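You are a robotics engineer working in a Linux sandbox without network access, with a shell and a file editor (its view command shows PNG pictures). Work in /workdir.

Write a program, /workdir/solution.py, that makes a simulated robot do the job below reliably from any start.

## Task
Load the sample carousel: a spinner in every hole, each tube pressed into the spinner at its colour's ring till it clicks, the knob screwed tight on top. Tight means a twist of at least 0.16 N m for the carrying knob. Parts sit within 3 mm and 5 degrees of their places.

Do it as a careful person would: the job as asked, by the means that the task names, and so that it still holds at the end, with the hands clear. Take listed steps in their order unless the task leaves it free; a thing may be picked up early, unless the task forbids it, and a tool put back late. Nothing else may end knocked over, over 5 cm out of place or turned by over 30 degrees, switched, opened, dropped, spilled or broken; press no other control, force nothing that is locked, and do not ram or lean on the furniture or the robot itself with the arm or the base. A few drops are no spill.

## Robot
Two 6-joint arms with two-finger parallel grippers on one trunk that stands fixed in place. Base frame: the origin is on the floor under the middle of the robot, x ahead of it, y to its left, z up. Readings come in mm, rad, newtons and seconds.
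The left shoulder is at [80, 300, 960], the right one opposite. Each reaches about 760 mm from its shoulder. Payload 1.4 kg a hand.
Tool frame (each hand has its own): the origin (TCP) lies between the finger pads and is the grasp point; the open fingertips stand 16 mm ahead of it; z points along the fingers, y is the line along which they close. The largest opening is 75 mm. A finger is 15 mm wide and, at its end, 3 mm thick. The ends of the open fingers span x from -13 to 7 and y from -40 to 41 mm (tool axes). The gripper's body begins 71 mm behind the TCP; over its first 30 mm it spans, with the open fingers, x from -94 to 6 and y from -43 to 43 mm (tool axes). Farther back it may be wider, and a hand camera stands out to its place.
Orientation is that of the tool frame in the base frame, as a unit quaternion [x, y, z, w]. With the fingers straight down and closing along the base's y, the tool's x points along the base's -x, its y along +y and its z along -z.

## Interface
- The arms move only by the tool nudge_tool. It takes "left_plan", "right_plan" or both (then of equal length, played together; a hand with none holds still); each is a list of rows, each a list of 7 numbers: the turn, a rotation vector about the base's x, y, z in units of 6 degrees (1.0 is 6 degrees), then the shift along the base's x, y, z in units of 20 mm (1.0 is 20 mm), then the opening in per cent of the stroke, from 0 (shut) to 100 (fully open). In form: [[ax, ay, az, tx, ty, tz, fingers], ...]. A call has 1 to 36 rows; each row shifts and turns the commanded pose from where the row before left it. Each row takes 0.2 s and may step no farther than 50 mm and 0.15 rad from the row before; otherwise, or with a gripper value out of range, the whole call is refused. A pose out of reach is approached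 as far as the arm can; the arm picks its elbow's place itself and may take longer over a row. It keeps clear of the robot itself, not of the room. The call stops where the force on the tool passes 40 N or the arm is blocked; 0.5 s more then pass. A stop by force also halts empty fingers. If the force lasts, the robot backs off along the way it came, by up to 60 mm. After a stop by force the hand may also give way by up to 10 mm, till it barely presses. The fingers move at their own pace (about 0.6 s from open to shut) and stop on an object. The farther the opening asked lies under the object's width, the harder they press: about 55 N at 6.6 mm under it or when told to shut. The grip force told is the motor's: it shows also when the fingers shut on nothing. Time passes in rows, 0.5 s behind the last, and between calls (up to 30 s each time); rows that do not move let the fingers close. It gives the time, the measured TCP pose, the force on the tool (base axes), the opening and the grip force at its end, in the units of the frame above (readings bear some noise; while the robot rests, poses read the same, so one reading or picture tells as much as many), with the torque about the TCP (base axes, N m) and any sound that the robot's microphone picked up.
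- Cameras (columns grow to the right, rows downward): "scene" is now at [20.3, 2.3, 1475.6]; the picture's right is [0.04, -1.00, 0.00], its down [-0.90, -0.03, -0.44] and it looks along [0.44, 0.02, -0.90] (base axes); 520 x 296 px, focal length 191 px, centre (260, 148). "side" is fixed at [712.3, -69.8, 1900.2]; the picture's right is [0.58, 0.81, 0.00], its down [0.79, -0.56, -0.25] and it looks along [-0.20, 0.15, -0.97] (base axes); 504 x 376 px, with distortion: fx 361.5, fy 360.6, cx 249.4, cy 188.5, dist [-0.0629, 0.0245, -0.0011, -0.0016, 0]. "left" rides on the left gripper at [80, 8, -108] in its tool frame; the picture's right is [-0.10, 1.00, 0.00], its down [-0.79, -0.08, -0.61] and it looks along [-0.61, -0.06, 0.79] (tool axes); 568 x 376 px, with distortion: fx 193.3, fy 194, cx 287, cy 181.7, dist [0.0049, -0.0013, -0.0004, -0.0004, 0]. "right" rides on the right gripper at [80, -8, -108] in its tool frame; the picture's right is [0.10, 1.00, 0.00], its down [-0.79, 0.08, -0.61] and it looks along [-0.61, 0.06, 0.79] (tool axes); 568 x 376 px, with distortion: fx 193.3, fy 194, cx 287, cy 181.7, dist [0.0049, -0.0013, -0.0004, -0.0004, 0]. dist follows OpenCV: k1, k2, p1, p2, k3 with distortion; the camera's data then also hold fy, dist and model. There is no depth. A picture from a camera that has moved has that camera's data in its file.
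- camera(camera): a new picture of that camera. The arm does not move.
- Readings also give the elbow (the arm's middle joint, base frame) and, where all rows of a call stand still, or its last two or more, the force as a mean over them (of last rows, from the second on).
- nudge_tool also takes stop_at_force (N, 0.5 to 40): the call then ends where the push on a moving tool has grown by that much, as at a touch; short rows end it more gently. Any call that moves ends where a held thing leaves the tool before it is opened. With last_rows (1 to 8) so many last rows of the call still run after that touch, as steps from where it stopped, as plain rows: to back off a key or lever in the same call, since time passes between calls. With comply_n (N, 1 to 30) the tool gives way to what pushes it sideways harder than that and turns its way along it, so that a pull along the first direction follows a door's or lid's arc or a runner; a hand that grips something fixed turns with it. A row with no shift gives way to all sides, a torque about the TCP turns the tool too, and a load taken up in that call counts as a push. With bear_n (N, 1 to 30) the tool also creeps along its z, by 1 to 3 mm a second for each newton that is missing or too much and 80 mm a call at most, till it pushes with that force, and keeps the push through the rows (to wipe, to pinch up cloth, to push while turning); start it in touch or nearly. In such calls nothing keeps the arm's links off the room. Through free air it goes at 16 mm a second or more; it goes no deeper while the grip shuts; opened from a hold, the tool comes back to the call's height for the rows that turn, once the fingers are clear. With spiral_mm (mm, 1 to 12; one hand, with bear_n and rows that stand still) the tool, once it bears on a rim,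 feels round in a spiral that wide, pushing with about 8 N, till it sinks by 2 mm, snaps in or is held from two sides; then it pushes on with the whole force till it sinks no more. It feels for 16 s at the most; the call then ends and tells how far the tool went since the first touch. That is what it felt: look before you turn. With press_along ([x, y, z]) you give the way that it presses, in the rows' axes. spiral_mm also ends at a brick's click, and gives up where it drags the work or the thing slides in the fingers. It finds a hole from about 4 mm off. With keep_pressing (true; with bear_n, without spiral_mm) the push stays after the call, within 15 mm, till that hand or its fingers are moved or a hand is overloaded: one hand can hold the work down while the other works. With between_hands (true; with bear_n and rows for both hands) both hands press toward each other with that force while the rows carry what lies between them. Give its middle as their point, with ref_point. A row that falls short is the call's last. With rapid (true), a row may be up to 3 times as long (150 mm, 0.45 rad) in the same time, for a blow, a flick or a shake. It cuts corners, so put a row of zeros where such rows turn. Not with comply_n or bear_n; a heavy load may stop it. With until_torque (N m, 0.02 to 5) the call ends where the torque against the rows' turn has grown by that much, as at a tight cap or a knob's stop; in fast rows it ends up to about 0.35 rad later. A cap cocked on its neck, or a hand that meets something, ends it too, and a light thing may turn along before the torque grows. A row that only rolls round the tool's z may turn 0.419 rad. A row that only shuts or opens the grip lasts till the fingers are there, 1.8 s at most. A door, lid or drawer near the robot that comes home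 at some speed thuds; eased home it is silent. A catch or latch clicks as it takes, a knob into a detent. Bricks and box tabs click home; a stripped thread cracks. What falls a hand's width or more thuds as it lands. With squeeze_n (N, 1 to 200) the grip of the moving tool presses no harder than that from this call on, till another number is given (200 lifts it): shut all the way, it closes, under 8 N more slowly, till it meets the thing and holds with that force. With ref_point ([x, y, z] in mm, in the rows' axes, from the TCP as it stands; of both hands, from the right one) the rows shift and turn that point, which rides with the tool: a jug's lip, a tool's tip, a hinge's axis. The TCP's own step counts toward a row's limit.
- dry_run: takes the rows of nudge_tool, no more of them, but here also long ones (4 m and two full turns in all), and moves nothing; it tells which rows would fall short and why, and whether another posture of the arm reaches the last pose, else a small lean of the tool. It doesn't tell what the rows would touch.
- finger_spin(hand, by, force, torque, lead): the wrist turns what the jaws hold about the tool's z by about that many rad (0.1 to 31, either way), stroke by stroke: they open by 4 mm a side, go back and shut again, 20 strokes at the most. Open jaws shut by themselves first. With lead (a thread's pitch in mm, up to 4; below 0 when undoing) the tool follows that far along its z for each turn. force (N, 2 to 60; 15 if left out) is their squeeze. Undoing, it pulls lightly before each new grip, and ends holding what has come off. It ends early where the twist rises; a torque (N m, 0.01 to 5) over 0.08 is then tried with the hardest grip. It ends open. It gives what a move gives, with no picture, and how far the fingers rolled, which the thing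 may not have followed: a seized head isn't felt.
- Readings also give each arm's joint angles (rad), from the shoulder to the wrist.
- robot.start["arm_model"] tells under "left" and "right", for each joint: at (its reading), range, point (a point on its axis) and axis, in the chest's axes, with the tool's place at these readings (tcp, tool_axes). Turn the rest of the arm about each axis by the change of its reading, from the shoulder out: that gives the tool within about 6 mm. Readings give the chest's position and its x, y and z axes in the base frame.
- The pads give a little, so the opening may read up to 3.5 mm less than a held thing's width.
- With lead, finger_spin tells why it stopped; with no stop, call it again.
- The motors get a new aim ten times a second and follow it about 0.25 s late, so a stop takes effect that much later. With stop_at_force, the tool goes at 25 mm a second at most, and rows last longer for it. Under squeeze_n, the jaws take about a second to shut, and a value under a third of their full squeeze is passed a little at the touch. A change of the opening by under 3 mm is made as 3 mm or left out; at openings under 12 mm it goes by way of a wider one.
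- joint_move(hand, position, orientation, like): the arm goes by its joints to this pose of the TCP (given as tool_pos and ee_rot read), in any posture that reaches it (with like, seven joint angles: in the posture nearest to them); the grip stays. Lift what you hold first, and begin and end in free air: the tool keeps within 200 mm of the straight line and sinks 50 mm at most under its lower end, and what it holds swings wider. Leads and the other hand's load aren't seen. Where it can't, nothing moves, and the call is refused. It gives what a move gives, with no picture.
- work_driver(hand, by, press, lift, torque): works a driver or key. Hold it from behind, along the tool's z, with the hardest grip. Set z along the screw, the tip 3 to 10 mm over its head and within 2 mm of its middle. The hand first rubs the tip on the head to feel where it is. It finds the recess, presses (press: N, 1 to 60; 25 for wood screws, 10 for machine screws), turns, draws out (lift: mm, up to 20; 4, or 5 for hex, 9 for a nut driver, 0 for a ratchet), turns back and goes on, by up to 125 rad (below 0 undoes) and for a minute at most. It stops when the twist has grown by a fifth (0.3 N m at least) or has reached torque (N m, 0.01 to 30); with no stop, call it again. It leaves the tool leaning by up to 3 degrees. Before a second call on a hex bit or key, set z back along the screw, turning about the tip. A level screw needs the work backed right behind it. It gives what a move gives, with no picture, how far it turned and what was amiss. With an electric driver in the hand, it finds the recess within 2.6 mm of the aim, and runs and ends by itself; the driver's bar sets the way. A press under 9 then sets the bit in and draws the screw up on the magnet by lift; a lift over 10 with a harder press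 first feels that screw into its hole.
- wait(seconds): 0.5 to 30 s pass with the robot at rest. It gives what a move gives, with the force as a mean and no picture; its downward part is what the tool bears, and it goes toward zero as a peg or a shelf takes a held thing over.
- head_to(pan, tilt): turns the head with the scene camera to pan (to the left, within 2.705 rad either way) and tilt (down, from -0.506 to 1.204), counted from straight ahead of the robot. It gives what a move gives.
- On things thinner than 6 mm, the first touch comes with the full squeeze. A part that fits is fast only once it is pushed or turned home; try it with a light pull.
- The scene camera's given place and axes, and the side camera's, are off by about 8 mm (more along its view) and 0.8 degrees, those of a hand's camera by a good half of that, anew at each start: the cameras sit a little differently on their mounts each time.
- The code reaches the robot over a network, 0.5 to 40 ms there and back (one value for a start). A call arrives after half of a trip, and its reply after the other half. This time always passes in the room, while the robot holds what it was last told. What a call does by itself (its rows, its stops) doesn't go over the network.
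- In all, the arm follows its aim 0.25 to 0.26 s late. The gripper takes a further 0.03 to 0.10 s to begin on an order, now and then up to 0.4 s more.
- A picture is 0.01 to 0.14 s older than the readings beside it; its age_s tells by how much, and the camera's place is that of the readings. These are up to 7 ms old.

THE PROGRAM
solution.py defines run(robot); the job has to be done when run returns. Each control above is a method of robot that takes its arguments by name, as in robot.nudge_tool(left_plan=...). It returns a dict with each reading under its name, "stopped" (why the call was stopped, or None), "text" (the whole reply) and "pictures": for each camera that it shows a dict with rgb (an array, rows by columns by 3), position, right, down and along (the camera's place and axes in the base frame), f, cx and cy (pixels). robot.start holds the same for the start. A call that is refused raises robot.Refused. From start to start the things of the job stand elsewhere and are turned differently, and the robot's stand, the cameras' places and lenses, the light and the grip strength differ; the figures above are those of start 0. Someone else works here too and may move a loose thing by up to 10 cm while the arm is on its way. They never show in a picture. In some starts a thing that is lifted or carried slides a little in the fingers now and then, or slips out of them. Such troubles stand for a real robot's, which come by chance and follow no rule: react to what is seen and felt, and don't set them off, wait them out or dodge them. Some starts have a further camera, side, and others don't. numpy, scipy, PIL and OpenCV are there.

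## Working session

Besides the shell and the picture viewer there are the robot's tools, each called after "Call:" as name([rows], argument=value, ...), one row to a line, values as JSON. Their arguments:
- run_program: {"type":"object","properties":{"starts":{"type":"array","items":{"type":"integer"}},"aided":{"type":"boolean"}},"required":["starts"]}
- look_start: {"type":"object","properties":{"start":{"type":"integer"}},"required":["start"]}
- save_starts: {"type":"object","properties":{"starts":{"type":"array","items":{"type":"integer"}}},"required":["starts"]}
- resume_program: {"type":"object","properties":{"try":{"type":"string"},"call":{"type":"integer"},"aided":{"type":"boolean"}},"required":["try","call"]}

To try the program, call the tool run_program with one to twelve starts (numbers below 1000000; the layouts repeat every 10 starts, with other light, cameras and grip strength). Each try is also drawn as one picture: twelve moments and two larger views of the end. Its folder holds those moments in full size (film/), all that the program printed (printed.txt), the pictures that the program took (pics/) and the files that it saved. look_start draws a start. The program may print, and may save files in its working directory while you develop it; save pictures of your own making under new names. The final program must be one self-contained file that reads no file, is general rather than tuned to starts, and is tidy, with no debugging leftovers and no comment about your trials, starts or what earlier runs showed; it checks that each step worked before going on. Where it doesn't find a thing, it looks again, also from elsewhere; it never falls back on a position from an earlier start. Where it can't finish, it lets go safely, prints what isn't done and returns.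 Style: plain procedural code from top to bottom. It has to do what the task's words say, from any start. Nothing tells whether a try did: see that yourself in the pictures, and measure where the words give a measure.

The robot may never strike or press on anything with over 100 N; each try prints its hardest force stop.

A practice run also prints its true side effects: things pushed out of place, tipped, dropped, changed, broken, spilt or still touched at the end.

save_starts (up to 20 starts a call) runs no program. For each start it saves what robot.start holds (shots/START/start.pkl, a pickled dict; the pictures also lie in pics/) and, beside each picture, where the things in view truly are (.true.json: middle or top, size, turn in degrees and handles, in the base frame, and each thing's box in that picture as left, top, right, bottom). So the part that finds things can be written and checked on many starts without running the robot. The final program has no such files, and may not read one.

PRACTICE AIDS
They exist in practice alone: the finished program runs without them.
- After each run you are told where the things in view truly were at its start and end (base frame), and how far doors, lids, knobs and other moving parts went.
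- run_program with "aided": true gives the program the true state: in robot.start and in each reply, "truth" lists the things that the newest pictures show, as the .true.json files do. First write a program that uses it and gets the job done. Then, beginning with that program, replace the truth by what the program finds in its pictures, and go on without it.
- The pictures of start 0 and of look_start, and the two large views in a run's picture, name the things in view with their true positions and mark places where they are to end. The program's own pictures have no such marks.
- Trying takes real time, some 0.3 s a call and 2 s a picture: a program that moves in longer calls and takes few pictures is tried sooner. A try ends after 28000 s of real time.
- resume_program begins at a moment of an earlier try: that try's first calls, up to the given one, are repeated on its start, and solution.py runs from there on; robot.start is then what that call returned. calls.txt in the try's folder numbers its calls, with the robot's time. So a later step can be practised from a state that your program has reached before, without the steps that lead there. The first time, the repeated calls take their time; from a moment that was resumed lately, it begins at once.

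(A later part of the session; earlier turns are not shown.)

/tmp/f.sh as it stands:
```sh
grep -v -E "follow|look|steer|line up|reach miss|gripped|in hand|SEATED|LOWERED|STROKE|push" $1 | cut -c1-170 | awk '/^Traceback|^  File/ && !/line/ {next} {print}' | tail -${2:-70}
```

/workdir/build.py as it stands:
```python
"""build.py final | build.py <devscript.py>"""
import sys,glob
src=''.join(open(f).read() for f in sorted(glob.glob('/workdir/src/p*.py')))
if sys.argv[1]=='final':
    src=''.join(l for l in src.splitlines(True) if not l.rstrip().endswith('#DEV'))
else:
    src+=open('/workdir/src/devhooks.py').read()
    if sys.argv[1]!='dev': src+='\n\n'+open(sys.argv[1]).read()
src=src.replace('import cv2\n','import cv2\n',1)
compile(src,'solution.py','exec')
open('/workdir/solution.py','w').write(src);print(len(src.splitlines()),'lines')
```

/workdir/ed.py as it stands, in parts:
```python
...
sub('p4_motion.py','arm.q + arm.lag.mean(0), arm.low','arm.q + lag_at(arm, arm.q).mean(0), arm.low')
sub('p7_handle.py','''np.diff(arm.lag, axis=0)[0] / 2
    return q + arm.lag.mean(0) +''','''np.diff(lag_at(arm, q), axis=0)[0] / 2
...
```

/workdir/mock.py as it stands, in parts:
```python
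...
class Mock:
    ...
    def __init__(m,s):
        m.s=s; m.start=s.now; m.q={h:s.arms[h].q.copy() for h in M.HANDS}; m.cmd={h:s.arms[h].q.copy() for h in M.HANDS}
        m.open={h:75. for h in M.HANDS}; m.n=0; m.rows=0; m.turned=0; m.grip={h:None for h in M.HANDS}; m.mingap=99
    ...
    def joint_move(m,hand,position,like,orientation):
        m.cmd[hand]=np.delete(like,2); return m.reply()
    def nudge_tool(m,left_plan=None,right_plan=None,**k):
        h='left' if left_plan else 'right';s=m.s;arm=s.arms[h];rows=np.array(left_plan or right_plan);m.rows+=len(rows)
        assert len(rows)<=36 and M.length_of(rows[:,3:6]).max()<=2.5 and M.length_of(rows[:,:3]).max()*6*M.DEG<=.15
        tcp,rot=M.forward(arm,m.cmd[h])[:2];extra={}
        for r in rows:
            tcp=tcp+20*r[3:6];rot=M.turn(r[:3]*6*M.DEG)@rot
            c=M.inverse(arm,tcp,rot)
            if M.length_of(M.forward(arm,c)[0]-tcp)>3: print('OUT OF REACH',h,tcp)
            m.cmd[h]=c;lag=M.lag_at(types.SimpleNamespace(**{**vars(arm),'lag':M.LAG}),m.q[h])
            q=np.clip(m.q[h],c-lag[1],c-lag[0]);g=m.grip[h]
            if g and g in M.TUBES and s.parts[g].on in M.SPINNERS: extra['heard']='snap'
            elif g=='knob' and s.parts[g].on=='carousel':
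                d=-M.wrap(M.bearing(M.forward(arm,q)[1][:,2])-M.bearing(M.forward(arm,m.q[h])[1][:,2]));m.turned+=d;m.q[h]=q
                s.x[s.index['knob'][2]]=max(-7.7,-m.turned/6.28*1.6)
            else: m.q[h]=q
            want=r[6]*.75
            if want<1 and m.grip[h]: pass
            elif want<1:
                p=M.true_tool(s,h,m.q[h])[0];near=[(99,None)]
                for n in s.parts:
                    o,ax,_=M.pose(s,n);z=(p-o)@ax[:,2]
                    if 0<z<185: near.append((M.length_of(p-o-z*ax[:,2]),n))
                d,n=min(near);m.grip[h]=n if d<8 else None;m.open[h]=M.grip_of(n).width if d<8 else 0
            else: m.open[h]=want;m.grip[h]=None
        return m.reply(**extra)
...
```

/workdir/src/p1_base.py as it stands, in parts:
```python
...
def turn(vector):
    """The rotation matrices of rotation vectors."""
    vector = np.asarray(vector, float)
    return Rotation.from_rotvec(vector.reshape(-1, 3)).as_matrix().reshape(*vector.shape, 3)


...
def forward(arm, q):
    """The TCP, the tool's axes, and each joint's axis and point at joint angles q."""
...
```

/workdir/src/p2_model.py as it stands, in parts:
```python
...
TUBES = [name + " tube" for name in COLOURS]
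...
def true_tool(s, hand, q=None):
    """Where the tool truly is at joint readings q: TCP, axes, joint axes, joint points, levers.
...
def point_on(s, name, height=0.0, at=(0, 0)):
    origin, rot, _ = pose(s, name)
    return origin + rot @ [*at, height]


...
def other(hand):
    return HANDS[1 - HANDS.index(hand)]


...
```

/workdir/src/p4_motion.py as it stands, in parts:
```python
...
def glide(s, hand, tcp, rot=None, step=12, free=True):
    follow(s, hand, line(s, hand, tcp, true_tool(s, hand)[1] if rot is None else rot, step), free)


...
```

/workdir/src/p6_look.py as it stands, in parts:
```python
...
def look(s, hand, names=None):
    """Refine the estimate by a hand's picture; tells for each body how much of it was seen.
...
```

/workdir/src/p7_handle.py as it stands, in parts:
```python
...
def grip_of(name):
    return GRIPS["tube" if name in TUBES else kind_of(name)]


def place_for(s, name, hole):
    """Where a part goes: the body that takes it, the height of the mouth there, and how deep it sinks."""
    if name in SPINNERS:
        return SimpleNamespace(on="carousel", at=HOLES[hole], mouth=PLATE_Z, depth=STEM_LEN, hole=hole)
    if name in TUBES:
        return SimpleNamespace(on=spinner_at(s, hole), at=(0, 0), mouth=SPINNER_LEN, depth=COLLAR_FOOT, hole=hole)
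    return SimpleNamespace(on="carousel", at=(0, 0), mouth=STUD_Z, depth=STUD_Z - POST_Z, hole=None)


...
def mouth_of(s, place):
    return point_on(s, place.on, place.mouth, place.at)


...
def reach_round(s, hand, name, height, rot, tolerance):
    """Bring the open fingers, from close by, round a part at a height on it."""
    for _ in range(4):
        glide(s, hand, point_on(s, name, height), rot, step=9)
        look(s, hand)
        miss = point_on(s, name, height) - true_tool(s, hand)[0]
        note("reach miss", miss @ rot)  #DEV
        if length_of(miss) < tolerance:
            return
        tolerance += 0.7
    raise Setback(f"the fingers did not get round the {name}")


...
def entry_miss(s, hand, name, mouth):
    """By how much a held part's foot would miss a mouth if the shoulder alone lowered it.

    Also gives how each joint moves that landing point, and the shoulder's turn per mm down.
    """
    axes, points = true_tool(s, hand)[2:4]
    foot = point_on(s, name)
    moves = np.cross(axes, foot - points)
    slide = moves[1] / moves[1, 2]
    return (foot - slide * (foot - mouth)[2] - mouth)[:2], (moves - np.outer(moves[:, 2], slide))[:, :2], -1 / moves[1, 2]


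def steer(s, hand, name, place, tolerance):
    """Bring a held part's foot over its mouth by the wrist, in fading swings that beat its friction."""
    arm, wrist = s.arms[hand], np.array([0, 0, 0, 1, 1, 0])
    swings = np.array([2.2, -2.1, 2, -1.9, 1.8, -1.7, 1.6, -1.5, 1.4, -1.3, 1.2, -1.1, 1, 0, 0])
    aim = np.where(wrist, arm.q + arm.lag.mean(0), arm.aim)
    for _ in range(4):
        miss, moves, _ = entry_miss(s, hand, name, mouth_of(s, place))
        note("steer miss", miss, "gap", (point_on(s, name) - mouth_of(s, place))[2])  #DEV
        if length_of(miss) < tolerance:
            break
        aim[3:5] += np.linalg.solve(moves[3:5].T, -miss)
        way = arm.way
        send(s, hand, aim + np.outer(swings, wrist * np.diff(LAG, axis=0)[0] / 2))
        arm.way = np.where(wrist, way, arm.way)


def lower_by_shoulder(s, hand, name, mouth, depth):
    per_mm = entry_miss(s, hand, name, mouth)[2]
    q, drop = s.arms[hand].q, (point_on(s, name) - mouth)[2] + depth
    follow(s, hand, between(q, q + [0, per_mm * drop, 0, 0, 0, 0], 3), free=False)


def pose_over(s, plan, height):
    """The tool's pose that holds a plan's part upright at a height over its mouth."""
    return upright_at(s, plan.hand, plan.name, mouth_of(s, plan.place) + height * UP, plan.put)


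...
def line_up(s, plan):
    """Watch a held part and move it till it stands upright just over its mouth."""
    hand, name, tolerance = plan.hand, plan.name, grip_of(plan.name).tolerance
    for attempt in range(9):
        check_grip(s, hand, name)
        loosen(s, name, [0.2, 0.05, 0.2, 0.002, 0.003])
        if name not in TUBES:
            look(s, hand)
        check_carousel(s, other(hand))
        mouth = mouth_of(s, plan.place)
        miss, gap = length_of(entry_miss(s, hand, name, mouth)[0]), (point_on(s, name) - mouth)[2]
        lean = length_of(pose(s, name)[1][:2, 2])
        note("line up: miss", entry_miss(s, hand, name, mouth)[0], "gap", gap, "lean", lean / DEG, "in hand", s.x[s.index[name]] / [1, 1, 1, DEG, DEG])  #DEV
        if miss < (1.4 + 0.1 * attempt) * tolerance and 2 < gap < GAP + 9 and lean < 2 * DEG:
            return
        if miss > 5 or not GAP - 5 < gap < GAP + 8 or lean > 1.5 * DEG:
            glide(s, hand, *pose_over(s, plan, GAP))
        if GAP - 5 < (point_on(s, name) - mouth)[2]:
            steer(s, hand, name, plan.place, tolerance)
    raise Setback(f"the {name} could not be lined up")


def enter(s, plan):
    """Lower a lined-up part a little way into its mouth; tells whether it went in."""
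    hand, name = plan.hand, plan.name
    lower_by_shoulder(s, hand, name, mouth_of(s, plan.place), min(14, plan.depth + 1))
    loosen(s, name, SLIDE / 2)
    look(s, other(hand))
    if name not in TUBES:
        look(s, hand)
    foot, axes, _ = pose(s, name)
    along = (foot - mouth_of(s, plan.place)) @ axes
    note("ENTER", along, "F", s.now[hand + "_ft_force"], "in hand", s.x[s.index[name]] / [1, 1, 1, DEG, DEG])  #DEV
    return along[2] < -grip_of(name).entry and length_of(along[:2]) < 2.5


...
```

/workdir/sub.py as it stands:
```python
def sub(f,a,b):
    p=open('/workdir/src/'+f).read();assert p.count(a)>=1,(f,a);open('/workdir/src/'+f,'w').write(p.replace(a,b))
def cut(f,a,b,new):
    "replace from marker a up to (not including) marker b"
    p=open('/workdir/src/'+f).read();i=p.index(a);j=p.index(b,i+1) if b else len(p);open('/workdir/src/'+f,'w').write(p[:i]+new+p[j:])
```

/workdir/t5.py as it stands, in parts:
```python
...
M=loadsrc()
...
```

```bash
cd /workdir; python - <<'E'
from sub import *
cut('p7_handle.py','''    axes, points = true_tool(s, hand)[2:4]
    foot = point_on(s, name)
''','def steer(','''    axes, points = true_tool(s, hand)[2:4]
    foot = point_on(s, name)
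    moves = np.cross(axes, foot - points)
    slide, per_mm = moves[1] / moves[1, 2], -1 / moves[1, 2]
    miss = points[1] + turn(axes[1] * per_mm * (foot - mouth)[2]) @ (foot - points[1]) - mouth
    return (miss - slide * miss[2])[:2], (moves - np.outer(moves[:, 2], slide))[:, :2], per_mm


''')
sub('p7_handle.py','''    lower_by_shoulder(s, hand, name, mouth_of(s, plan.place), min(14, plan.depth + 1))
''','''    lower_by_shoulder(s, hand, name, mouth_of(s, plan.place), 5)
    glide(s, hand, *pose_over(s, plan, -min(2 * grip_of(name).entry + 2, plan.depth)), step=4, free=False)
''')
p=open('mock.py').read()
p=p.replace("m.cmd={h:s.arms[h].q.copy() for h in M.HANDS}","m.cmd={h:M.forward(s.arms[h],s.arms[h].q)[:2] for h in M.HANDS}")
p=p.replace("m.cmd[hand]=np.delete(like,2);","m.cmd[hand]=M.forward(m.s.arms[hand],np.delete(like,2))[:2];")
p=p.replace("tcp,rot=M.forward(arm,m.cmd[h])[:2];","tcp,rot=m.cmd[h];").replace("m.cmd[h]=c;","m.cmd[h]=tcp,rot;")
open('mock.py','w').write(p)
E
(NOTE=1 timeout 550 python mock.py 6 > /tmp/m6.txt 2>&1 & NOTE=1 timeout 550 python mock.py 9 > /tmp/m9.txt 2>&1; wait); sh /tmp/f.sh /tmp/m6.txt 50; sh /tmp/f.sh /tmp/m9.txt 50
```

```text
PLAN spinner 5 to 4 right cost 1.59 tilt 69.00 depth 12.28
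view left az -50.00 dist 270 dip 22.00 aside 0.00 hidden 0.00
PLAN spinner 8 to 3 left cost 1.03 tilt 66.00 depth 39.22
view right az 60.00 dist 270 dip 22.00 aside 0.00 hidden 0.00
PLAN spinner 6 to 5 right cost 0.42 tilt 69.00 depth 44.61
view left az -30.00 dist 320 dip 22.00 aside 0.30 hidden 0.00
PLAN spinner 7 to 2 left cost 0.32 tilt 51.00 depth 39.22
view right az 40.00 dist 270 dip 14.00 aside -0.55 hidden 0.00
PLAN spinner 4 to 6 left cost 0.37 tilt 54.00 depth 39.22
view right az 70.00 dist 270 dip 22.00 aside 0.00 hidden 0.00
PLAN spinner 3 to 1 left cost 0.38 tilt 45.00 depth 39.22
view right az 70.00 dist 270 dip 22.00 aside 0.00 hidden 0.00
PLAN spinner 2 to 7 left cost 0.40 tilt 45.00 depth 39.22
view right az 60.00 dist 270 dip 22.00 aside 0.00 hidden 0.00
PLAN spinner 1 to 0 left cost 0.32 tilt 51.00 depth 39.22
view right az 70.00 dist 270 dip 22.00 aside 0.00 hidden 0.00
PLAN white tube to 4 right cost 1.95 tilt 81.00 depth 73.71
view left az -50.00 dist 270 dip 22.00 aside 0.00 hidden 0.00
view left az -50.00 dist 270 dip 22.00 aside 0.00 hidden 0.00
PRESS white tube right 1.00 177.00 69.00
SETBACK press ('white tube',) the white tube is not between the fingers 
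  File "sol", line 1821, in persist
  File "sol", line 1695, in press
sol.Setback: the white tube is not between the fingers

FAILED the white tube is not between the fingers Traceback (most recent call last):
  File "sol", line 1861, in run
  File "sol", line 1821, in persist
  File "sol", line 1695, in press
sol.Setback: the white tube is not between the fingers

Not done: the white tube is not between the fingers
6 calls 255 rows 1833 22s
PLAN spinner 5 to 3 left cost 0.45 tilt 39.00 depth 39.22
view right az 100.00 dist 470 dip 14.00 aside -0.55 hidden 0.00
PLAN spinner 6 to 4 left cost 0.38 tilt 42.00 depth 39.22
view right az 90.00 dist 390 dip 14.00 aside 0.00 hidden 0.00
PLAN spinner 1 to 2 left cost 0.42 tilt 42.00 depth 39.22
view right az 80.00 dist 320 dip 14.00 aside 0.00 hidden 0.09
PLAN spinner 7 to 5 left cost 0.44 tilt 36.00 depth 39.22
view right az 80.00 dist 270 dip 14.00 aside 0.00 hidden 0.00
PLAN spinner 2 to 1 left cost 0.35 tilt 48.00 depth 39.22
view right az 100.00 dist 320 dip 14.00 aside 0.00 hidden 0.00
PLAN spinner 8 to 6 left cost 0.33 tilt 48.00 depth 39.22
view right az 90.00 dist 270 dip 14.00 aside 0.00 hidden 0.00
PLAN spinner 3 to 0 left cost 0.35 tilt 45.00 depth 39.22
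view right az 110.00 dist 320 dip 14.00 aside 0.00 hidden 0.00
PLAN spinner 4 to 7 left cost 0.32 tilt 48.00 depth 39.22
view right az 100.00 dist 270 dip 14.00 aside 0.00 hidden 0.00
PLAN green tube to 3 left cost 0.53 tilt 33.00 depth 122.68
view right az 100.00 dist 470 dip 14.00 aside -0.55 hidden 0.00
view right az 100.00 dist 470 dip 14.00 aside -0.55 hidden 0.00
PRESS green tube left 0.70 177.00 39.00
PLAN white tube to 4 left cost 0.46 tilt 51.00 depth 122.68
view right az 90.00 dist 390 dip 14.00 aside 0.00 hidden 0.00
view right az 60.00 dist 390 dip 14.00 aside 0.00 hidden 0.00
PRESS white tube left 0.70 177.00 39.00
SETBACK press ('white tube',) the white tube is not between the fingers 
  File "sol", line 1821, in persist
  File "sol", line 1695, in press
sol.Setback: the white tube is not between the fingers

FAILED the white tube is not between the fingers Traceback (most recent call last):
  File "sol", line 1861, in run
  File "sol", line 1821, in persist
  File "sol", line 1695, in press
sol.Setback: the white tube is not between the fingers

Not done: the white tube is not between the fingers
9 calls 281 rows 1951 19s
```

```bash
cd /workdir; python - <<'E'
from sub import *
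sub('p7_handle.py','''        if name not in TUBES:
            look(s, hand)
        check_carousel''','''        look(s, hand)
        check_carousel''')
sub('p7_handle.py','''    look(s, other(hand))
    if name not in TUBES:
        look(s, hand)
''','''    look(s, hand)
    look(s, other(hand))
''')
sub('p7_handle.py','''        if name in TUBES:
            look(s, hand)
        line_up''','''        line_up''')
p=open('mock.py').read()
p=p.replace("if 0<z<185:","if 0<z<(185 if n in M.TUBES else 78):")
open('mock.py','w').write(p)
E
(NOTE=1 timeout 550 python mock.py 6 > /tmp/m6.txt 2>&1 & NOTE=1 timeout 550 python mock.py 9 > /tmp/m9.txt 2>&1; wait); sh /tmp/f.sh /tmp/m6.txt 44; sh /tmp/f.sh /tmp/m9.txt 40
```

```text
view right az 70.00 dist 270 dip 22.00 aside 0.00 hidden 0.00
PLAN spinner 3 to 1 left cost 0.38 tilt 45.00 depth 39.22
view right az 70.00 dist 270 dip 22.00 aside 0.00 hidden 0.00
PLAN spinner 2 to 7 left cost 0.40 tilt 45.00 depth 39.22
view right az 60.00 dist 270 dip 22.00 aside 0.00 hidden 0.00
PLAN spinner 1 to 0 left cost 0.32 tilt 51.00 depth 39.22
view right az 70.00 dist 270 dip 22.00 aside 0.00 hidden 0.00
PLAN white tube to 4 right cost 1.95 tilt 81.00 depth 73.71
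view left az -50.00 dist 270 dip 22.00 aside 0.00 hidden 0.00
view left az -50.00 dist 270 dip 22.00 aside 0.00 hidden 0.00
PRESS white tube right 1.00 177.00 69.00
PLAN green tube to 3 left cost 1.07 tilt 87.00 depth 122.68
view right az 60.00 dist 270 dip 14.00 aside 0.00 hidden 0.00
view right az 0.00 dist 320 dip 14.00 aside -0.30 hidden 0.18
PRESS green tube left 0.77 177.00 60.00
PLAN purple tube to 5 right cost 3.68 tilt 84.00 depth 122.68
view left az -30.00 dist 320 dip 14.00 aside 0.00 hidden 0.00
view left az -30.00 dist 320 dip 14.00 aside 0.00 hidden 0.00
PRESS purple tube right 0.74 177.00 54.00
PLAN yellow tube to 2 left cost 0.48 tilt 63.00 depth 122.68
view right az 40.00 dist 320 dip 22.00 aside 0.00 hidden 0.00
view right az 20.00 dist 320 dip 22.00 aside -0.55 hidden 0.00
PRESS yellow tube left 0.72 177.00 48.00
PLAN orange tube to 6 right cost 0.47 tilt 57.00 depth 122.68
view left az -70.00 dist 270 dip 22.00 aside 0.00 hidden 0.00
view left az -10.00 dist 320 dip 22.00 aside 0.55 hidden 0.00
PRESS orange tube right 0.70 177.00 45.00
PLAN blue tube to 1 right cost 0.51 tilt 69.00 depth 122.68
view left az -50.00 dist 270 dip 14.00 aside 0.00 hidden 0.00
view left az 0.00 dist 320 dip 22.00 aside 0.55 hidden 0.00
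PRESS blue tube left 0.70 177.00 39.00
PLAN black tube to 7 right cost 0.46 tilt 54.00 depth 122.68
view left az -60.00 dist 270 dip 22.00 aside 0.00 hidden 0.00
view left az -10.00 dist 320 dip 22.00 aside 0.55 hidden 0.00
PRESS black tube right 0.70 177.00 39.00
PLAN red tube to 0 right cost 0.47 tilt 60.00 depth 122.68
view left az -60.00 dist 270 dip 22.00 aside 0.00 hidden 0.00
view left az 0.00 dist 320 dip 14.00 aside 0.55 hidden 0.00
PRESS red tube left 0.70 177.00 39.00
PLAN knob to None left cost 0.29 tilt 51.00 depth 8.00
view right az 70.00 dist 270 dip 14.00 aside 0.00 hidden 0.00
KNOB ON (np.float64(0.8), np.float64(60.0)) 7.70
done
6 calls 672 rows 5217 37s
view right az 110.00 dist 320 dip 14.00 aside 0.00 hidden 0.00
PLAN spinner 4 to 7 left cost 0.32 tilt 48.00 depth 39.22
view right az 100.00 dist 270 dip 14.00 aside 0.00 hidden 0.00
PLAN green tube to 3 left cost 0.53 tilt 33.00 depth 122.68
view right az 100.00 dist 470 dip 14.00 aside -0.55 hidden 0.00
view right az 100.00 dist 470 dip 14.00 aside -0.55 hidden 0.00
PRESS green tube left 0.70 177.00 39.00
PLAN white tube to 4 left cost 0.46 tilt 51.00 depth 122.68
view right az 90.00 dist 390 dip 14.00 aside 0.00 hidden 0.00
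view right az 60.00 dist 390 dip 14.00 aside 0.00 hidden 0.00
PRESS white tube left 0.70 177.00 39.00
PLAN yellow tube to 2 left cost 0.46 tilt 51.00 depth 122.68
view right az 70.00 dist 320 dip 14.00 aside -0.55 hidden 0.00
view right az 70.00 dist 320 dip 14.00 aside -0.55 hidden 0.00
PRESS yellow tube left 0.70 177.00 39.00
PLAN purple tube to 5 left cost 0.50 tilt 36.00 depth 122.68
view right az 80.00 dist 270 dip 14.00 aside 0.00 hidden 0.00
view right az 50.00 dist 320 dip 14.00 aside -0.55 hidden 0.00
PRESS purple tube left 0.70 177.00 39.00
PLAN blue tube to 1 left cost 0.46 tilt 51.00 depth 122.68
view right az 100.00 dist 320 dip 14.00 aside 0.00 hidden 0.00
view right az 70.00 dist 320 dip 14.00 aside -0.55 hidden 0.00
PRESS blue tube left 0.70 177.00 39.00
PLAN orange tube to 6 left cost 0.46 tilt 51.00 depth 122.68
view right az 90.00 dist 270 dip 14.00 aside 0.00 hidden 0.00
view right az 50.00 dist 320 dip 22.00 aside -0.55 hidden 0.00
PRESS orange tube left 0.70 177.00 39.00
PLAN red tube to 0 left cost 0.46 tilt 48.00 depth 122.68
view right az 100.00 dist 270 dip 14.00 aside 0.00 hidden 0.00
view right az 60.00 dist 320 dip 22.00 aside -0.55 hidden 0.00
PRESS red tube left 0.70 177.00 39.00
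PLAN black tube to 7 left cost 0.46 tilt 51.00 depth 122.68
view right az 100.00 dist 270 dip 14.00 aside 0.00 hidden 0.00
view right az 50.00 dist 320 dip 22.00 aside -0.55 hidden 0.00
PRESS black tube left 0.70 177.00 39.00
PLAN knob to None left cost 1.16 tilt 33.00 depth 6.40
view right az 90.00 dist 320 dip 14.00 aside 0.00 hidden 0.00
KNOB ON (np.float64(0.8), np.float64(60.0)) 7.70
done
9 calls 647 rows 5054 22s
```

```bash
cd /workdir; python build.py dev; df -h /workdir | tail -1; du -sh runs; (nohup sh -c 'for i in $(seq 1 120); do free -m | sed -n 2p; uptime; sleep 30; done' > /tmp/mon.txt 2>&1 &)
```

```text
1921 lines
/dev/vda        252G  1.9G   80G   3% /
487M	runs
```

Call:
run_program(starts=[20,21,23,26,28,29])

```text
start 20: the program ran to its end; ended at 317 s after 146 calls; force stops 0; side effects: run spinner is still touched; picture: runs/020_start20/film.png
truly, at the start (base frame, mm): sample carousel middle [583.0, 21.0, 839.0], turned -91.0 degrees; carousel spinner middle [498.0, 190.0, 783.0], turned 16.0 degrees; carousel spinner middle [484.0, 238.0, 783.0], turned 41.0 degrees; carousel spinner middle [470.0, 286.0, 783.0], turned 66.0 degrees; carousel spinner middle [457.0, 334.0, 783.0], turned 91.0 degrees; carousel spinner middle [549.0, 204.0, 783.0], turned 116.0 degrees; carousel spinner middle [536.0, 252.0, 783.0], turned 141.0 degrees; carousel spinner middle [522.0, 300.0, 783.0], turned 166.0 degrees; carousel spinner middle [509.0, 349.0, 783.0], turned -169.0 degrees; red-capped tube middle [479.0, -233.0, 836.0], turned 17.0 degrees; blue-capped tube middle [414.0, -200.0, 836.0], turned 17.0 degrees; yellow-capped tube middle [451.0, -137.0, 836.0], turned 17.0 degrees; green-capped tube middle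 [441.0, -296.0, 836.0], turned 17.0 degrees; white-capped tube middle [400.0, -153.0, 836.0], turned 17.0 degrees; purple-capped tube middle [464.0, -185.0, 836.0], turned 17.0 degrees; orange-capped tube middle [427.0, -248.0, 836.0], turned 17.0 degrees
truly, at the end (base frame, mm): sample carousel middle [583.0, 21.0, 839.0], turned -91.0 degrees; carousel spinner middle [499.0, 194.0, 848.0], turned 16.0 degrees; carousel spinner middle [611.0, 87.0, 861.0], turned 50.0 degrees; carousel spinner middle [649.0, -8.0, 861.0], turned 28.0 degrees; carousel spinner middle [649.0, 48.0, 861.0], turned 20.0 degrees; carousel spinner middle [549.0, 204.0, 783.0], turned 116.0 degrees; carousel spinner middle [536.0, 252.0, 783.0], turned 141.0 degrees; carousel spinner middle [522.0, 300.0, 783.0], turned 166.0 degrees; carousel spinner middle [509.0, 349.0, 783.0], turned -169.0 degrees; red-capped tube middle [479.0, -233.0, 836.0], turned 17.0 degrees; blue-capped tube middle [414.0, -200.0, 836.0], turned 17.0 degrees; yellow-capped tube middle [451.0, -137.0, 836.0], turned 17.0 degrees; green-capped tube middle [441.0, -296.0, 836.0], turned 17.0 degrees; white-capped tube middle [400.0, -153.0, 836.0], turned 17.0 degrees; purple-capped tube middle [464.0, -185.0, 836.0], turned 17.0 degrees; orange-capped tube middle [427.0, -248.0, 836.0], turned 17.0 degrees
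Not done: the carousel is not where it was

start 21: the program ran to its end; ended at 175 s after 77 calls; force stops 0; side effects: run spinner is still touched; picture: runs/020_start21/film.png
truly, at the start (base frame, mm): sample carousel middle [629.0, 33.0, 839.0], turned -89.0 degrees; carousel spinner middle [531.0, 201.0, 783.0], turned 10.0 degrees; carousel spinner middle [522.0, 250.0, 783.0], turned 35.0 degrees; carousel spinner middle [513.0, 299.0, 783.0], turned 60.0 degrees; carousel spinner middle [505.0, 348.0, 783.0], turned 85.0 degrees; carousel spinner middle [584.0, 210.0, 783.0], turned 110.0 degrees; carousel spinner middle [576.0, 259.0, 783.0], turned 135.0 degrees; carousel spinner middle [567.0, 309.0, 783.0], turned 160.0 degrees; carousel spinner middle [558.0, 358.0, 783.0], turned -175.0 degrees; red-capped tube middle [507.0, -263.0, 836.0], turned 7.0 degrees; blue-capped tube middle [447.0, -221.0, 836.0], turned 7.0 degrees; yellow-capped tube middle [494.0, -166.0, 836.0], turned 7.0 degrees; green-capped tube middle [462.0, -320.0, 836.0], turned 11.0 degrees; white-capped tube middle [441.0, -171.0, 836.0], turned 7.0 degrees; purple-capped tube middle [502.0, -214.0, 836.0], turned 7.0 degrees; orange-capped tube middle [455.0, -273.0, 836.0], turned 18.0 degrees
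truly, at the end (base frame, mm): sample carousel middle [629.0, 33.0, 839.0], turned -89.0 degrees; carousel spinner middle [531.0, 201.0, 783.0], turned 10.0 degrees; carousel spinner middle [522.0, 250.0, 783.0], turned 35.0 degrees; carousel spinner middle [513.0, 299.0, 845.0], turned 60.0 degrees; carousel spinner middle [695.0, 61.0, 861.0], turned 14.0 degrees; carousel spinner middle [584.0, 210.0, 783.0], turned 110.0 degrees; carousel spinner middle [576.0, 259.0, 783.0], turned 135.0 degrees; carousel spinner middle [567.0, 309.0, 783.0], turned 160.0 degrees; carousel spinner middle [558.0, 358.0, 783.0], turned -175.0 degrees; red-capped tube middle [507.0, -263.0, 836.0], turned 7.0 degrees; blue-capped tube middle [447.0, -221.0, 836.0], turned 7.0 degrees; yellow-capped tube middle [494.0, -166.0, 836.0], turned 7.0 degrees; white-capped tube middle [441.0, -171.0, 836.0], turned 7.0 degrees; purple-capped tube middle [502.0, -214.0, 836.0], turned 7.0 degrees; orange-capped tube middle [455.0, -273.0, 836.0], turned 18.0 degrees; black-capped tube middle [514.0, -313.0, 836.0], turned 7.0 degrees
Not done: the carousel is not where it was

start 23: the program ran to its end; ended at 746 s after 368 calls; force stops 0; side effects: none; picture: runs/020_start23/film.png
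truly, at the start (base frame, mm): sample carousel middle [571.0, 79.0, 839.0], turned -95.0 degrees; carousel spinner middle [393.0, 276.0, 783.0], turned -39.0 degrees; carousel spinner middle [424.0, 315.0, 783.0], turned -14.0 degrees; carousel spinner middle [456.0, 354.0, 783.0], turned 11.0 degrees; carousel spinner middle [487.0, 393.0, 783.0], turned 36.0 degrees; carousel spinner middle [435.0, 243.0, 783.0], turned 61.0 degrees; carousel spinner middle [466.0, 282.0, 783.0], turned 86.0 degrees; carousel spinner middle [498.0, 320.0, 783.0], turned 111.0 degrees; carousel spinner middle [529.0, 359.0, 783.0], turned 136.0 degrees; red-capped tube middle [517.0, -217.0, 836.0], turned -7.0 degrees; blue-capped tube middle [471.0, -162.0, 836.0], turned -7.0 degrees; yellow-capped tube middle [531.0, -118.0, 836.0], turned -7.0 degrees; green-capped tube middle [458.0, -260.0, 836.0], turned -7.0 degrees; white-capped tube middle [477.0, -112.0, 836.0], turned -7.0 degrees; purple-capped tube middle [523.0, -167.0, 836.0], turned -7.0 degrees; orange-capped tube middle [463.0, -211.0, 836.0], turned -7.0 degrees
truly, at the end (base frame, mm): sample carousel middle [571.0, 79.0, 839.0], turned -95.0 degrees; carousel spinner middle [640.0, 100.0, 861.0], turned -38.0 degrees; carousel spinner middle [635.0, 45.0, 861.0], turned -47.0 degrees; carousel spinner middle [592.0, 10.0, 861.0], turned 9.0 degrees; carousel spinner middle [507.0, 112.0, 861.0], turned -4.0 degrees; carousel spinner middle [604.0, 142.0, 861.0], turned 32.0 degrees; carousel spinner middle [549.0, 147.0, 861.0], turned 64.0 degrees; carousel spinner middle [538.0, 15.0, 861.0], turned 71.0 degrees; carousel spinner middle [502.0, 57.0, 861.0], turned 101.0 degrees; red-capped tube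 middle [517.0, -217.0, 836.0], turned -7.0 degrees; blue-capped tube middle [471.0, -162.0, 836.0], turned -7.0 degrees; yellow-capped tube middle [531.0, -118.0, 836.0], turned -7.0 degrees; green-capped tube middle [640.0, 100.0, 847.0], turned -31.0 degrees; white-capped tube middle [477.0, -112.0, 836.0], turned -7.0 degrees; purple-capped tube middle [523.0, -167.0, 836.0], turned -7.0 degrees; orange-capped tube middle [463.0, -211.0, 836.0], turned -7.0 degrees
Not done: the white tube is not where it was

start 26: the program ran to its end; ended at 177 s after 77 calls; force stops 0; side effects: run spinner is still touched; picture: runs/020_start26/film.png
truly, at the start (base frame, mm): sample carousel middle [628.0, 22.0, 839.0], turned -87.0 degrees; carousel spinner middle [481.0, 241.0, 783.0], turned 19.0 degrees; carousel spinner middle [464.0, 288.0, 783.0], turned 44.0 degrees; carousel spinner middle [448.0, 335.0, 783.0], turned 69.0 degrees; carousel spinner middle [431.0, 382.0, 783.0], turned 94.0 degrees; carousel spinner middle [532.0, 258.0, 783.0], turned 119.0 degrees; carousel spinner middle [515.0, 306.0, 783.0], turned 144.0 degrees; carousel spinner middle [499.0, 353.0, 783.0], turned 169.0 degrees; carousel spinner middle [482.0, 400.0, 783.0], turned -166.0 degrees; red-capped tube middle [546.0, -256.0, 836.0], turned -6.0 degrees; blue-capped tube middle [499.0, -202.0, 836.0], turned -6.0 degrees; yellow-capped tube middle [557.0, -158.0, 836.0], turned -6.0 degrees; green-capped tube middle [487.0, -301.0, 836.0], turned -6.0 degrees; white-capped tube middle [504.0, -152.0, 836.0], turned -6.0 degrees; purple-capped tube middle [550.0, -207.0, 836.0], turned -6.0 degrees; orange-capped tube middle [492.0, -251.0, 836.0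], turned -6.0 degrees
truly, at the end (base frame, mm): sample carousel middle [628.0, 22.0, 839.0], turned -87.0 degrees; carousel spinner middle [696.0, -2.0, 861.0], turned -2.0 degrees; carousel spinner middle [465.0, 287.0, 847.0], turned 44.0 degrees; carousel spinner middle [448.0, 335.0, 783.0], turned 69.0 degrees; carousel spinner middle [431.0, 382.0, 783.0], turned 94.0 degrees; carousel spinner middle [532.0, 258.0, 783.0], turned 119.0 degrees; carousel spinner middle [515.0, 306.0, 783.0], turned 144.0 degrees; carousel spinner middle [499.0, 353.0, 783.0], turned 169.0 degrees; carousel spinner middle [482.0, 400.0, 783.0], turned -166.0 degrees; red-capped tube middle [546.0, -256.0, 836.0], turned -6.0 degrees; blue-capped tube middle [499.0, -202.0, 836.0], turned -6.0 degrees; yellow-capped tube middle [557.0, -158.0, 836.0], turned -6.0 degrees; white-capped tube middle [504.0, -152.0, 836.0], turned -6.0 degrees; purple-capped tube middle [550.0, -207.0, 836.0], turned -6.0 degrees; black-capped tube middle [542.0, -307.0, 836.0], turned -6.0 degrees; carrying knob middle [462.0, -9.0, 755.0], turned -17.0 degrees
Not done: the carousel is not where it was

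start 28: the program ran to its end; ended at 1717 s after 813 calls; force stops 0; side effects: none; picture: runs/020_start28/film.png
truly, at the start (base frame, mm): sample carousel middle [584.0, 59.0, 839.0], turned -90.0 degrees; carousel spinner middle [472.0, 210.0, 783.0], turned 11.0 degrees; carousel spinner middle [463.0, 259.0, 783.0], turned 36.0 degrees; carousel spinner middle [454.0, 308.0, 783.0], turned 61.0 degrees; carousel spinner middle [444.0, 357.0, 783.0], turned 86.0 degrees; carousel spinner middle [525.0, 220.0, 783.0], turned 111.0 degrees; carousel spinner middle [516.0, 269.0, 783.0], turned 136.0 degrees; carousel spinner middle [507.0, 318.0, 783.0], turned 161.0 degrees; carousel spinner middle [498.0, 367.0, 783.0], turned -174.0 degrees; red-capped tube middle [477.0, -226.0, 836.0], turned 32.0 degrees; blue-capped tube middle [407.0, -212.0, 836.0], turned 32.0 degrees; yellow-capped tube middle [427.0, -141.0, 836.0], turned 32.0 degrees; green-capped tube middle [458.0, -297.0, 836.0], turned 32.0 degrees; white-capped tube middle [381.0, -169.0, 836.0], turned 32.0 degrees; purple-capped tube middle [451.0, -184.0, 836.0], turned 32.0 degrees; orange-capped tube middle [431.0, -255.0, 836.0], turned 32.0 degrees
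truly, at the end (base frame, mm): sample carousel middle [584.0, 59.0, 839.0], turned -90.0 degrees; carousel spinner middle [612.0, -8.0, 861.0], turned 32.0 degrees; carousel spinner middle [611.0, 125.0, 861.0], turned 11.0 degrees; carousel spinner middle [650.0, 32.0, 861.0], turned 29.0 degrees; carousel spinner middle [650.0, 86.0, 861.0], turned 14.0 degrees; carousel spinner middle [518.0, 31.0, 861.0], turned 85.0 degrees; carousel spinner middle [517.0, 86.0, 861.0], turned 97.0 degrees; carousel spinner middle [556.0, -7.0, 861.0], turned 131.0 degrees; carousel spinner middle [556.0, 125.0, 861.0], turned 156.0 degrees; red-capped tube middle [517.0, 86.0, 847.0], turned 62.0 degrees; blue-capped tube middle [556.0, 125.0, 847.0], turned 72.0 degrees; yellow-capped tube middle [611.0, 125.0, 847.0], turned 52.0 degrees; green-capped tube middle [650.0, 86.0, 847.0], turned 60.0 degrees; white-capped tube middle [650.0, 32.0, 847.0], turned 94.0 degrees; purple-capped tube middle [612.0, -8.0, 847.0], turned 94.0 degrees; orange-capped tube middle [556.0, -7.0, 847.0], turned 56.0 degrees
Not done: the left arm stopped: out of reach

start 29: the program ran to its end; ended at 223 s after 86 calls; force stops 0; side effects: none; picture: runs/020_start29/film.png
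truly, at the start (base frame, mm): sample carousel middle [364.0, 433.0, 839.0], turned -48.0 degrees; carousel spinner middle [216.0, 563.0, 783.0], turned 31.0 degrees; carousel spinner middle [190.0, 606.0, 783.0], turned 56.0 degrees; carousel spinner middle [164.0, 649.0, 783.0], turned 81.0 degrees; carousel spinner middle [138.0, 692.0, 783.0], turned 106.0 degrees; carousel spinner middle [262.0, 591.0, 783.0], turned 131.0 degrees; carousel spinner middle [236.0, 634.0, 783.0], turned 156.0 degrees; carousel spinner middle [211.0, 677.0, 783.0], turned -179.0 degrees; carousel spinner middle [185.0, 720.0, 783.0], turned -154.0 degrees; red-capped tube middle [496.0, 159.0, 836.0], turned 22.0 degrees; blue-capped tube middle [429.0, 184.0, 836.0], turned 22.0 degrees; yellow-capped tube middle [460.0, 251.0, 836.0], turned 22.0 degrees; green-capped tube middle [465.0, 92.0, 836.0], turned 22.0 degrees; white-capped tube middle [410.0, 231.0, 836.0], turned 22.0 degrees; purple-capped tube middle [477.0, 205.0, 836.0], turned 22.0 degrees; orange-capped tube middle [446.0, 138.0, 836.0], turned 22.0 degrees
truly, at the end (base frame, mm): sample carousel middle [364.0, 433.0, 839.0], turned -48.0 degrees; carousel spinner middle [395.0, 498.0, 861.0], turned 2.0 degrees; carousel spinner middle [190.0, 606.0, 783.0], turned 56.0 degrees; carousel spinner middle [164.0, 649.0, 783.0], turned 81.0 degrees; carousel spinner middle [138.0, 692.0, 783.0], turned 106.0 degrees; carousel spinner middle [262.0, 591.0, 783.0], turned 131.0 degrees; carousel spinner middle [236.0, 634.0, 783.0], turned 156.0 degrees; carousel spinner middle [211.0, 677.0, 783.0], turned -179.0 degrees; carousel spinner middle [185.0, 720.0, 783.0], turned -154.0 degrees; red-capped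 tube middle [496.0, 159.0, 836.0], turned 22.0 degrees; blue-capped tube middle [429.0, 184.0, 836.0], turned 22.0 degrees; yellow-capped tube middle [460.0, 251.0, 836.0], turned 22.0 degrees; green-capped tube middle [465.0, 92.0, 836.0], turned 22.0 degrees; white-capped tube middle [410.0, 231.0, 836.0], turned 22.0 degrees; purple-capped tube middle [477.0, 205.0, 836.0], turned 22.0 degrees; orange-capped tube middle [446.0, 138.0, 836.0], turned 22.0 degrees
Not done: the left arm stopped: out of reach
```

```bash
cd /workdir; awk 'NR%8==1||NR%8==2' /tmp/mon.txt | head -12; for k in 20 21 26 29; do echo == $k; grep -E "MISSING|SETBACK|TEXT|recognise|PLAN" runs/020_start$k/log.txt | tail -8 | cut -c1-330; done
```

```text
Mem:            3984         300        3642          13         260        3683
 02:44:32 up  4:25,  0 users,  load average: 1.00, 0.51, 0.22
Mem:            3984         529        3380          13         294        3455
 02:46:32 up  4:27,  0 users,  load average: 0.19, 0.35, 0.19
Mem:            3984         765        3151          13         289        3219
 02:48:32 up  4:29,  0 users,  load average: 0.75, 0.56, 0.29
Mem:            3984         768        3184          13         253        3215
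 02:50:32 up  4:31,  0 users,  load average: 0.50, 0.51, 0.30
Mem:            3984         537        3423          13         246        3447
 02:52:32 up  4:33,  0 users,  load average: 0.32, 0.44, 0.29
Mem:            3984         544        3459          13         202        3440
 02:54:32 up  4:35,  0 users,  load average: 0.24, 0.38, 0.29
== 20
[71 258s] look left S1:0.82/56 S2:0.67/15 S3:0.75/28 S4:0.76/96 S5:0.72/125 S6:0.59/101 S7:0.58/154 Srack:0.70/132 ROOTS carousel:0.19/81 Srack:0.68/707 MISSING {'carousel'}
[105 399s] PLAN spinner 6 to 2 left cost 0.38 tilt 48.00 depth 39.22
[110 415s] look left blackT:0.92/26 blueT:0.79/28 greenT:0.96/28 knob:0.82/61 orangeT:0.84/25 purpleT:0.83/23 redT:0.70/23 S1:0.73/41 S2:0.74/31 S3:0.70/145 S4:0.56/140 S5:0.67/24 S6:0.63/135 Srack:0.19/72 tube rack:0.83/42 whiteT:0.13/30 yellowT:0.67/27 ROOTS tube rack:0.73/253 knob:0.80/61 carousel:0.07/68 Srack:0.59/588 MISSI
[113 424s] look left blackT:1.00/21 blueT:0.88/26 greenT:1.00/24 knob:0.83/52 orangeT:0.94/18 purpleT:0.38/8 redT:0.72/18 S1:0.73/26 S2:0.64/104 S3:0.77/117 S4:0.68/85 S5:0.62/80 S6:0.53/148 Srack:0.16/51 tube rack:0.60/47 whiteT:0.30/30 yellowT:0.74/27 ROOTS tube rack:0.70/219 knob:0.81/52 carousel:0.29/78 Srack:0.62/461 MISSIN
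[137 502s] PLAN spinner 5 to 5 left cost 0.75 tilt 69.00 depth 39.22
[140 514s] look left blackT:0.33/9 knob:0.61/77 purpleT:0.57/21 S1:0.75/107 S2:0.70/122 S3:0.67/124 S4:0.53/118 S5:0.75/118 Srack:0.81/83 yellowT:0.43/30 ROOTS tube rack:0.44/72 knob:0.58/77 carousel:0.26/105 Srack:0.69/672 MISSING {'carousel'}
[142 520s] look left knob:0.61/23 S1:0.82/73 S2:0.79/120 S3:0.63/116 S5:0.69/138 Srack:0.84/43 ROOTS knob:0.57/23 carousel:0.30/97 Srack:0.72/492 MISSING {'carousel'}
[146 533s] SETBACK load_spinner (5,) the carousel is not where it was 
== 21
[34 125s] PLAN spinner 8 to 3 left cost 0.79 tilt 69.00 depth 39.22
[37 137s] look left S1:0.70/33 S2:0.88/74 S3:0.85/54 S4:0.91/23 S5:0.84/92 S6:0.76/94 S7:0.82/89 S8:0.87/99 Srack:0.90/86 ROOTS carousel:0.20/86 Srack:0.83/648 MISSING {'carousel'}
[42 147s] look left S2:0.76/58 S3:0.75/36 S4:0.88/26 S5:0.59/97 S6:0.76/104 S7:0.61/80 S8:0.69/118 Srack:0.82/67 ROOTS carousel:0.21/52 Srack:0.72/591 MISSING {'carousel'}
[45 160s] look left S1:0.68/31 S2:0.55/78 S3:0.81/89 S4:0.67/58 S5:0.63/111 S6:0.69/118 S7:0.54/124 S8:0.72/128 Srack:0.50/90 ROOTS carousel:0.18/71 Srack:0.63/698 MISSING {'carousel'}
[68 258s] PLAN spinner 7 to 4 left cost 2.07 tilt 63.00 depth 12.28
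[71 273s] look left S1:0.82/67 S2:0.85/54 S3:0.83/23 S4:0.77/95 S5:0.72/104 S6:0.80/93 S7:0.74/111 Srack:0.73/114 ROOTS carousel:0.29/108 Srack:0.76/662 MISSING {'carousel'}
[73 279s] look left S1:0.86/57 S2:0.81/37 S3:0.97/30 S4:0.82/94 S5:0.59/102 S6:0.56/87 S7:0.70/122 Srack:0.74/109 ROOTS carousel:0.20/75 Srack:0.72/639 MISSING {'carousel'}
[77 293s] SETBACK load_spinner (4,) the carousel is not where it was 
== 26
[30 99s] recognise left carousel [  0.85 633.    16.73   2.78] share 0.95 of 398
[33 111s] recognise right carousel [  0.86 625.62  20.76   2.72] share 0.93 of 430
[34 121s] PLAN spinner 5 to 4 right cost 1.22 tilt 69.00 depth 12.28
[67 246s] PLAN spinner 6 to 3 left cost 1.21 tilt 69.00 depth 39.22
[70 259s] look left S1:0.80/94 S2:0.68/22 S3:0.73/37 S4:0.62/72 S6:0.62/103 S7:0.79/99 S8:0.63/99 Srack:0.53/102 ROOTS Srack:0.67/628 carousel:0.10/78 MISSING {'carousel'}
[73 266s] look left S1:0.83/76 S2:0.83/12 S3:0.74/46 S4:0.71/92 S6:0.62/130 S7:0.68/105 S8:0.66/117 Srack:0.76/71 ROOTS Srack:0.71/644 carousel:0.14/71 MISSING {'carousel'}
[76 278s] look left S1:0.65/113 S2:0.69/48 S3:0.66/79 S4:0.58/103 S6:0.58/138 S7:0.51/140 S8:0.50/125 Srack:0.90/51 ROOTS Srack:0.59/659 carousel:0.19/69 MISSING {'carousel'}
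[77 281s] SETBACK load_spinner (3,) the carousel is not where it was 
== 29
[40 163s] recognise left knob [  0.78 267.62 284.99   0.  ] share 1.00 of 41
[42 170s] recognise left carousel [  0.81 370.38 428.87   3.46] share 0.96 of 404
[44 177s] recognise left carousel [  0.81 371.8  438.38   3.51] share 0.89 of 395
[47 192s] recognise right carousel [  0.7  363.29 454.93   3.4 ] share 0.90 of 334
[48 200s] PLAN spinner 5 to 3 left cost 0.45 tilt 39.00 depth 39.22
[78 320s] PLAN spinner 6 to 4 left cost 0.36 tilt 42.00 depth 39.22
[86 342s] TEXT nudge_tool None ["left hand out of reach, approached as far as the arm can: row 2 (row 2: the arm would meet the robot's body; short by 3.0 mm and 0.017 rad)"]
[86 342s] SETBACK load_spinner (4,) the left arm stopped: out of reach 
```

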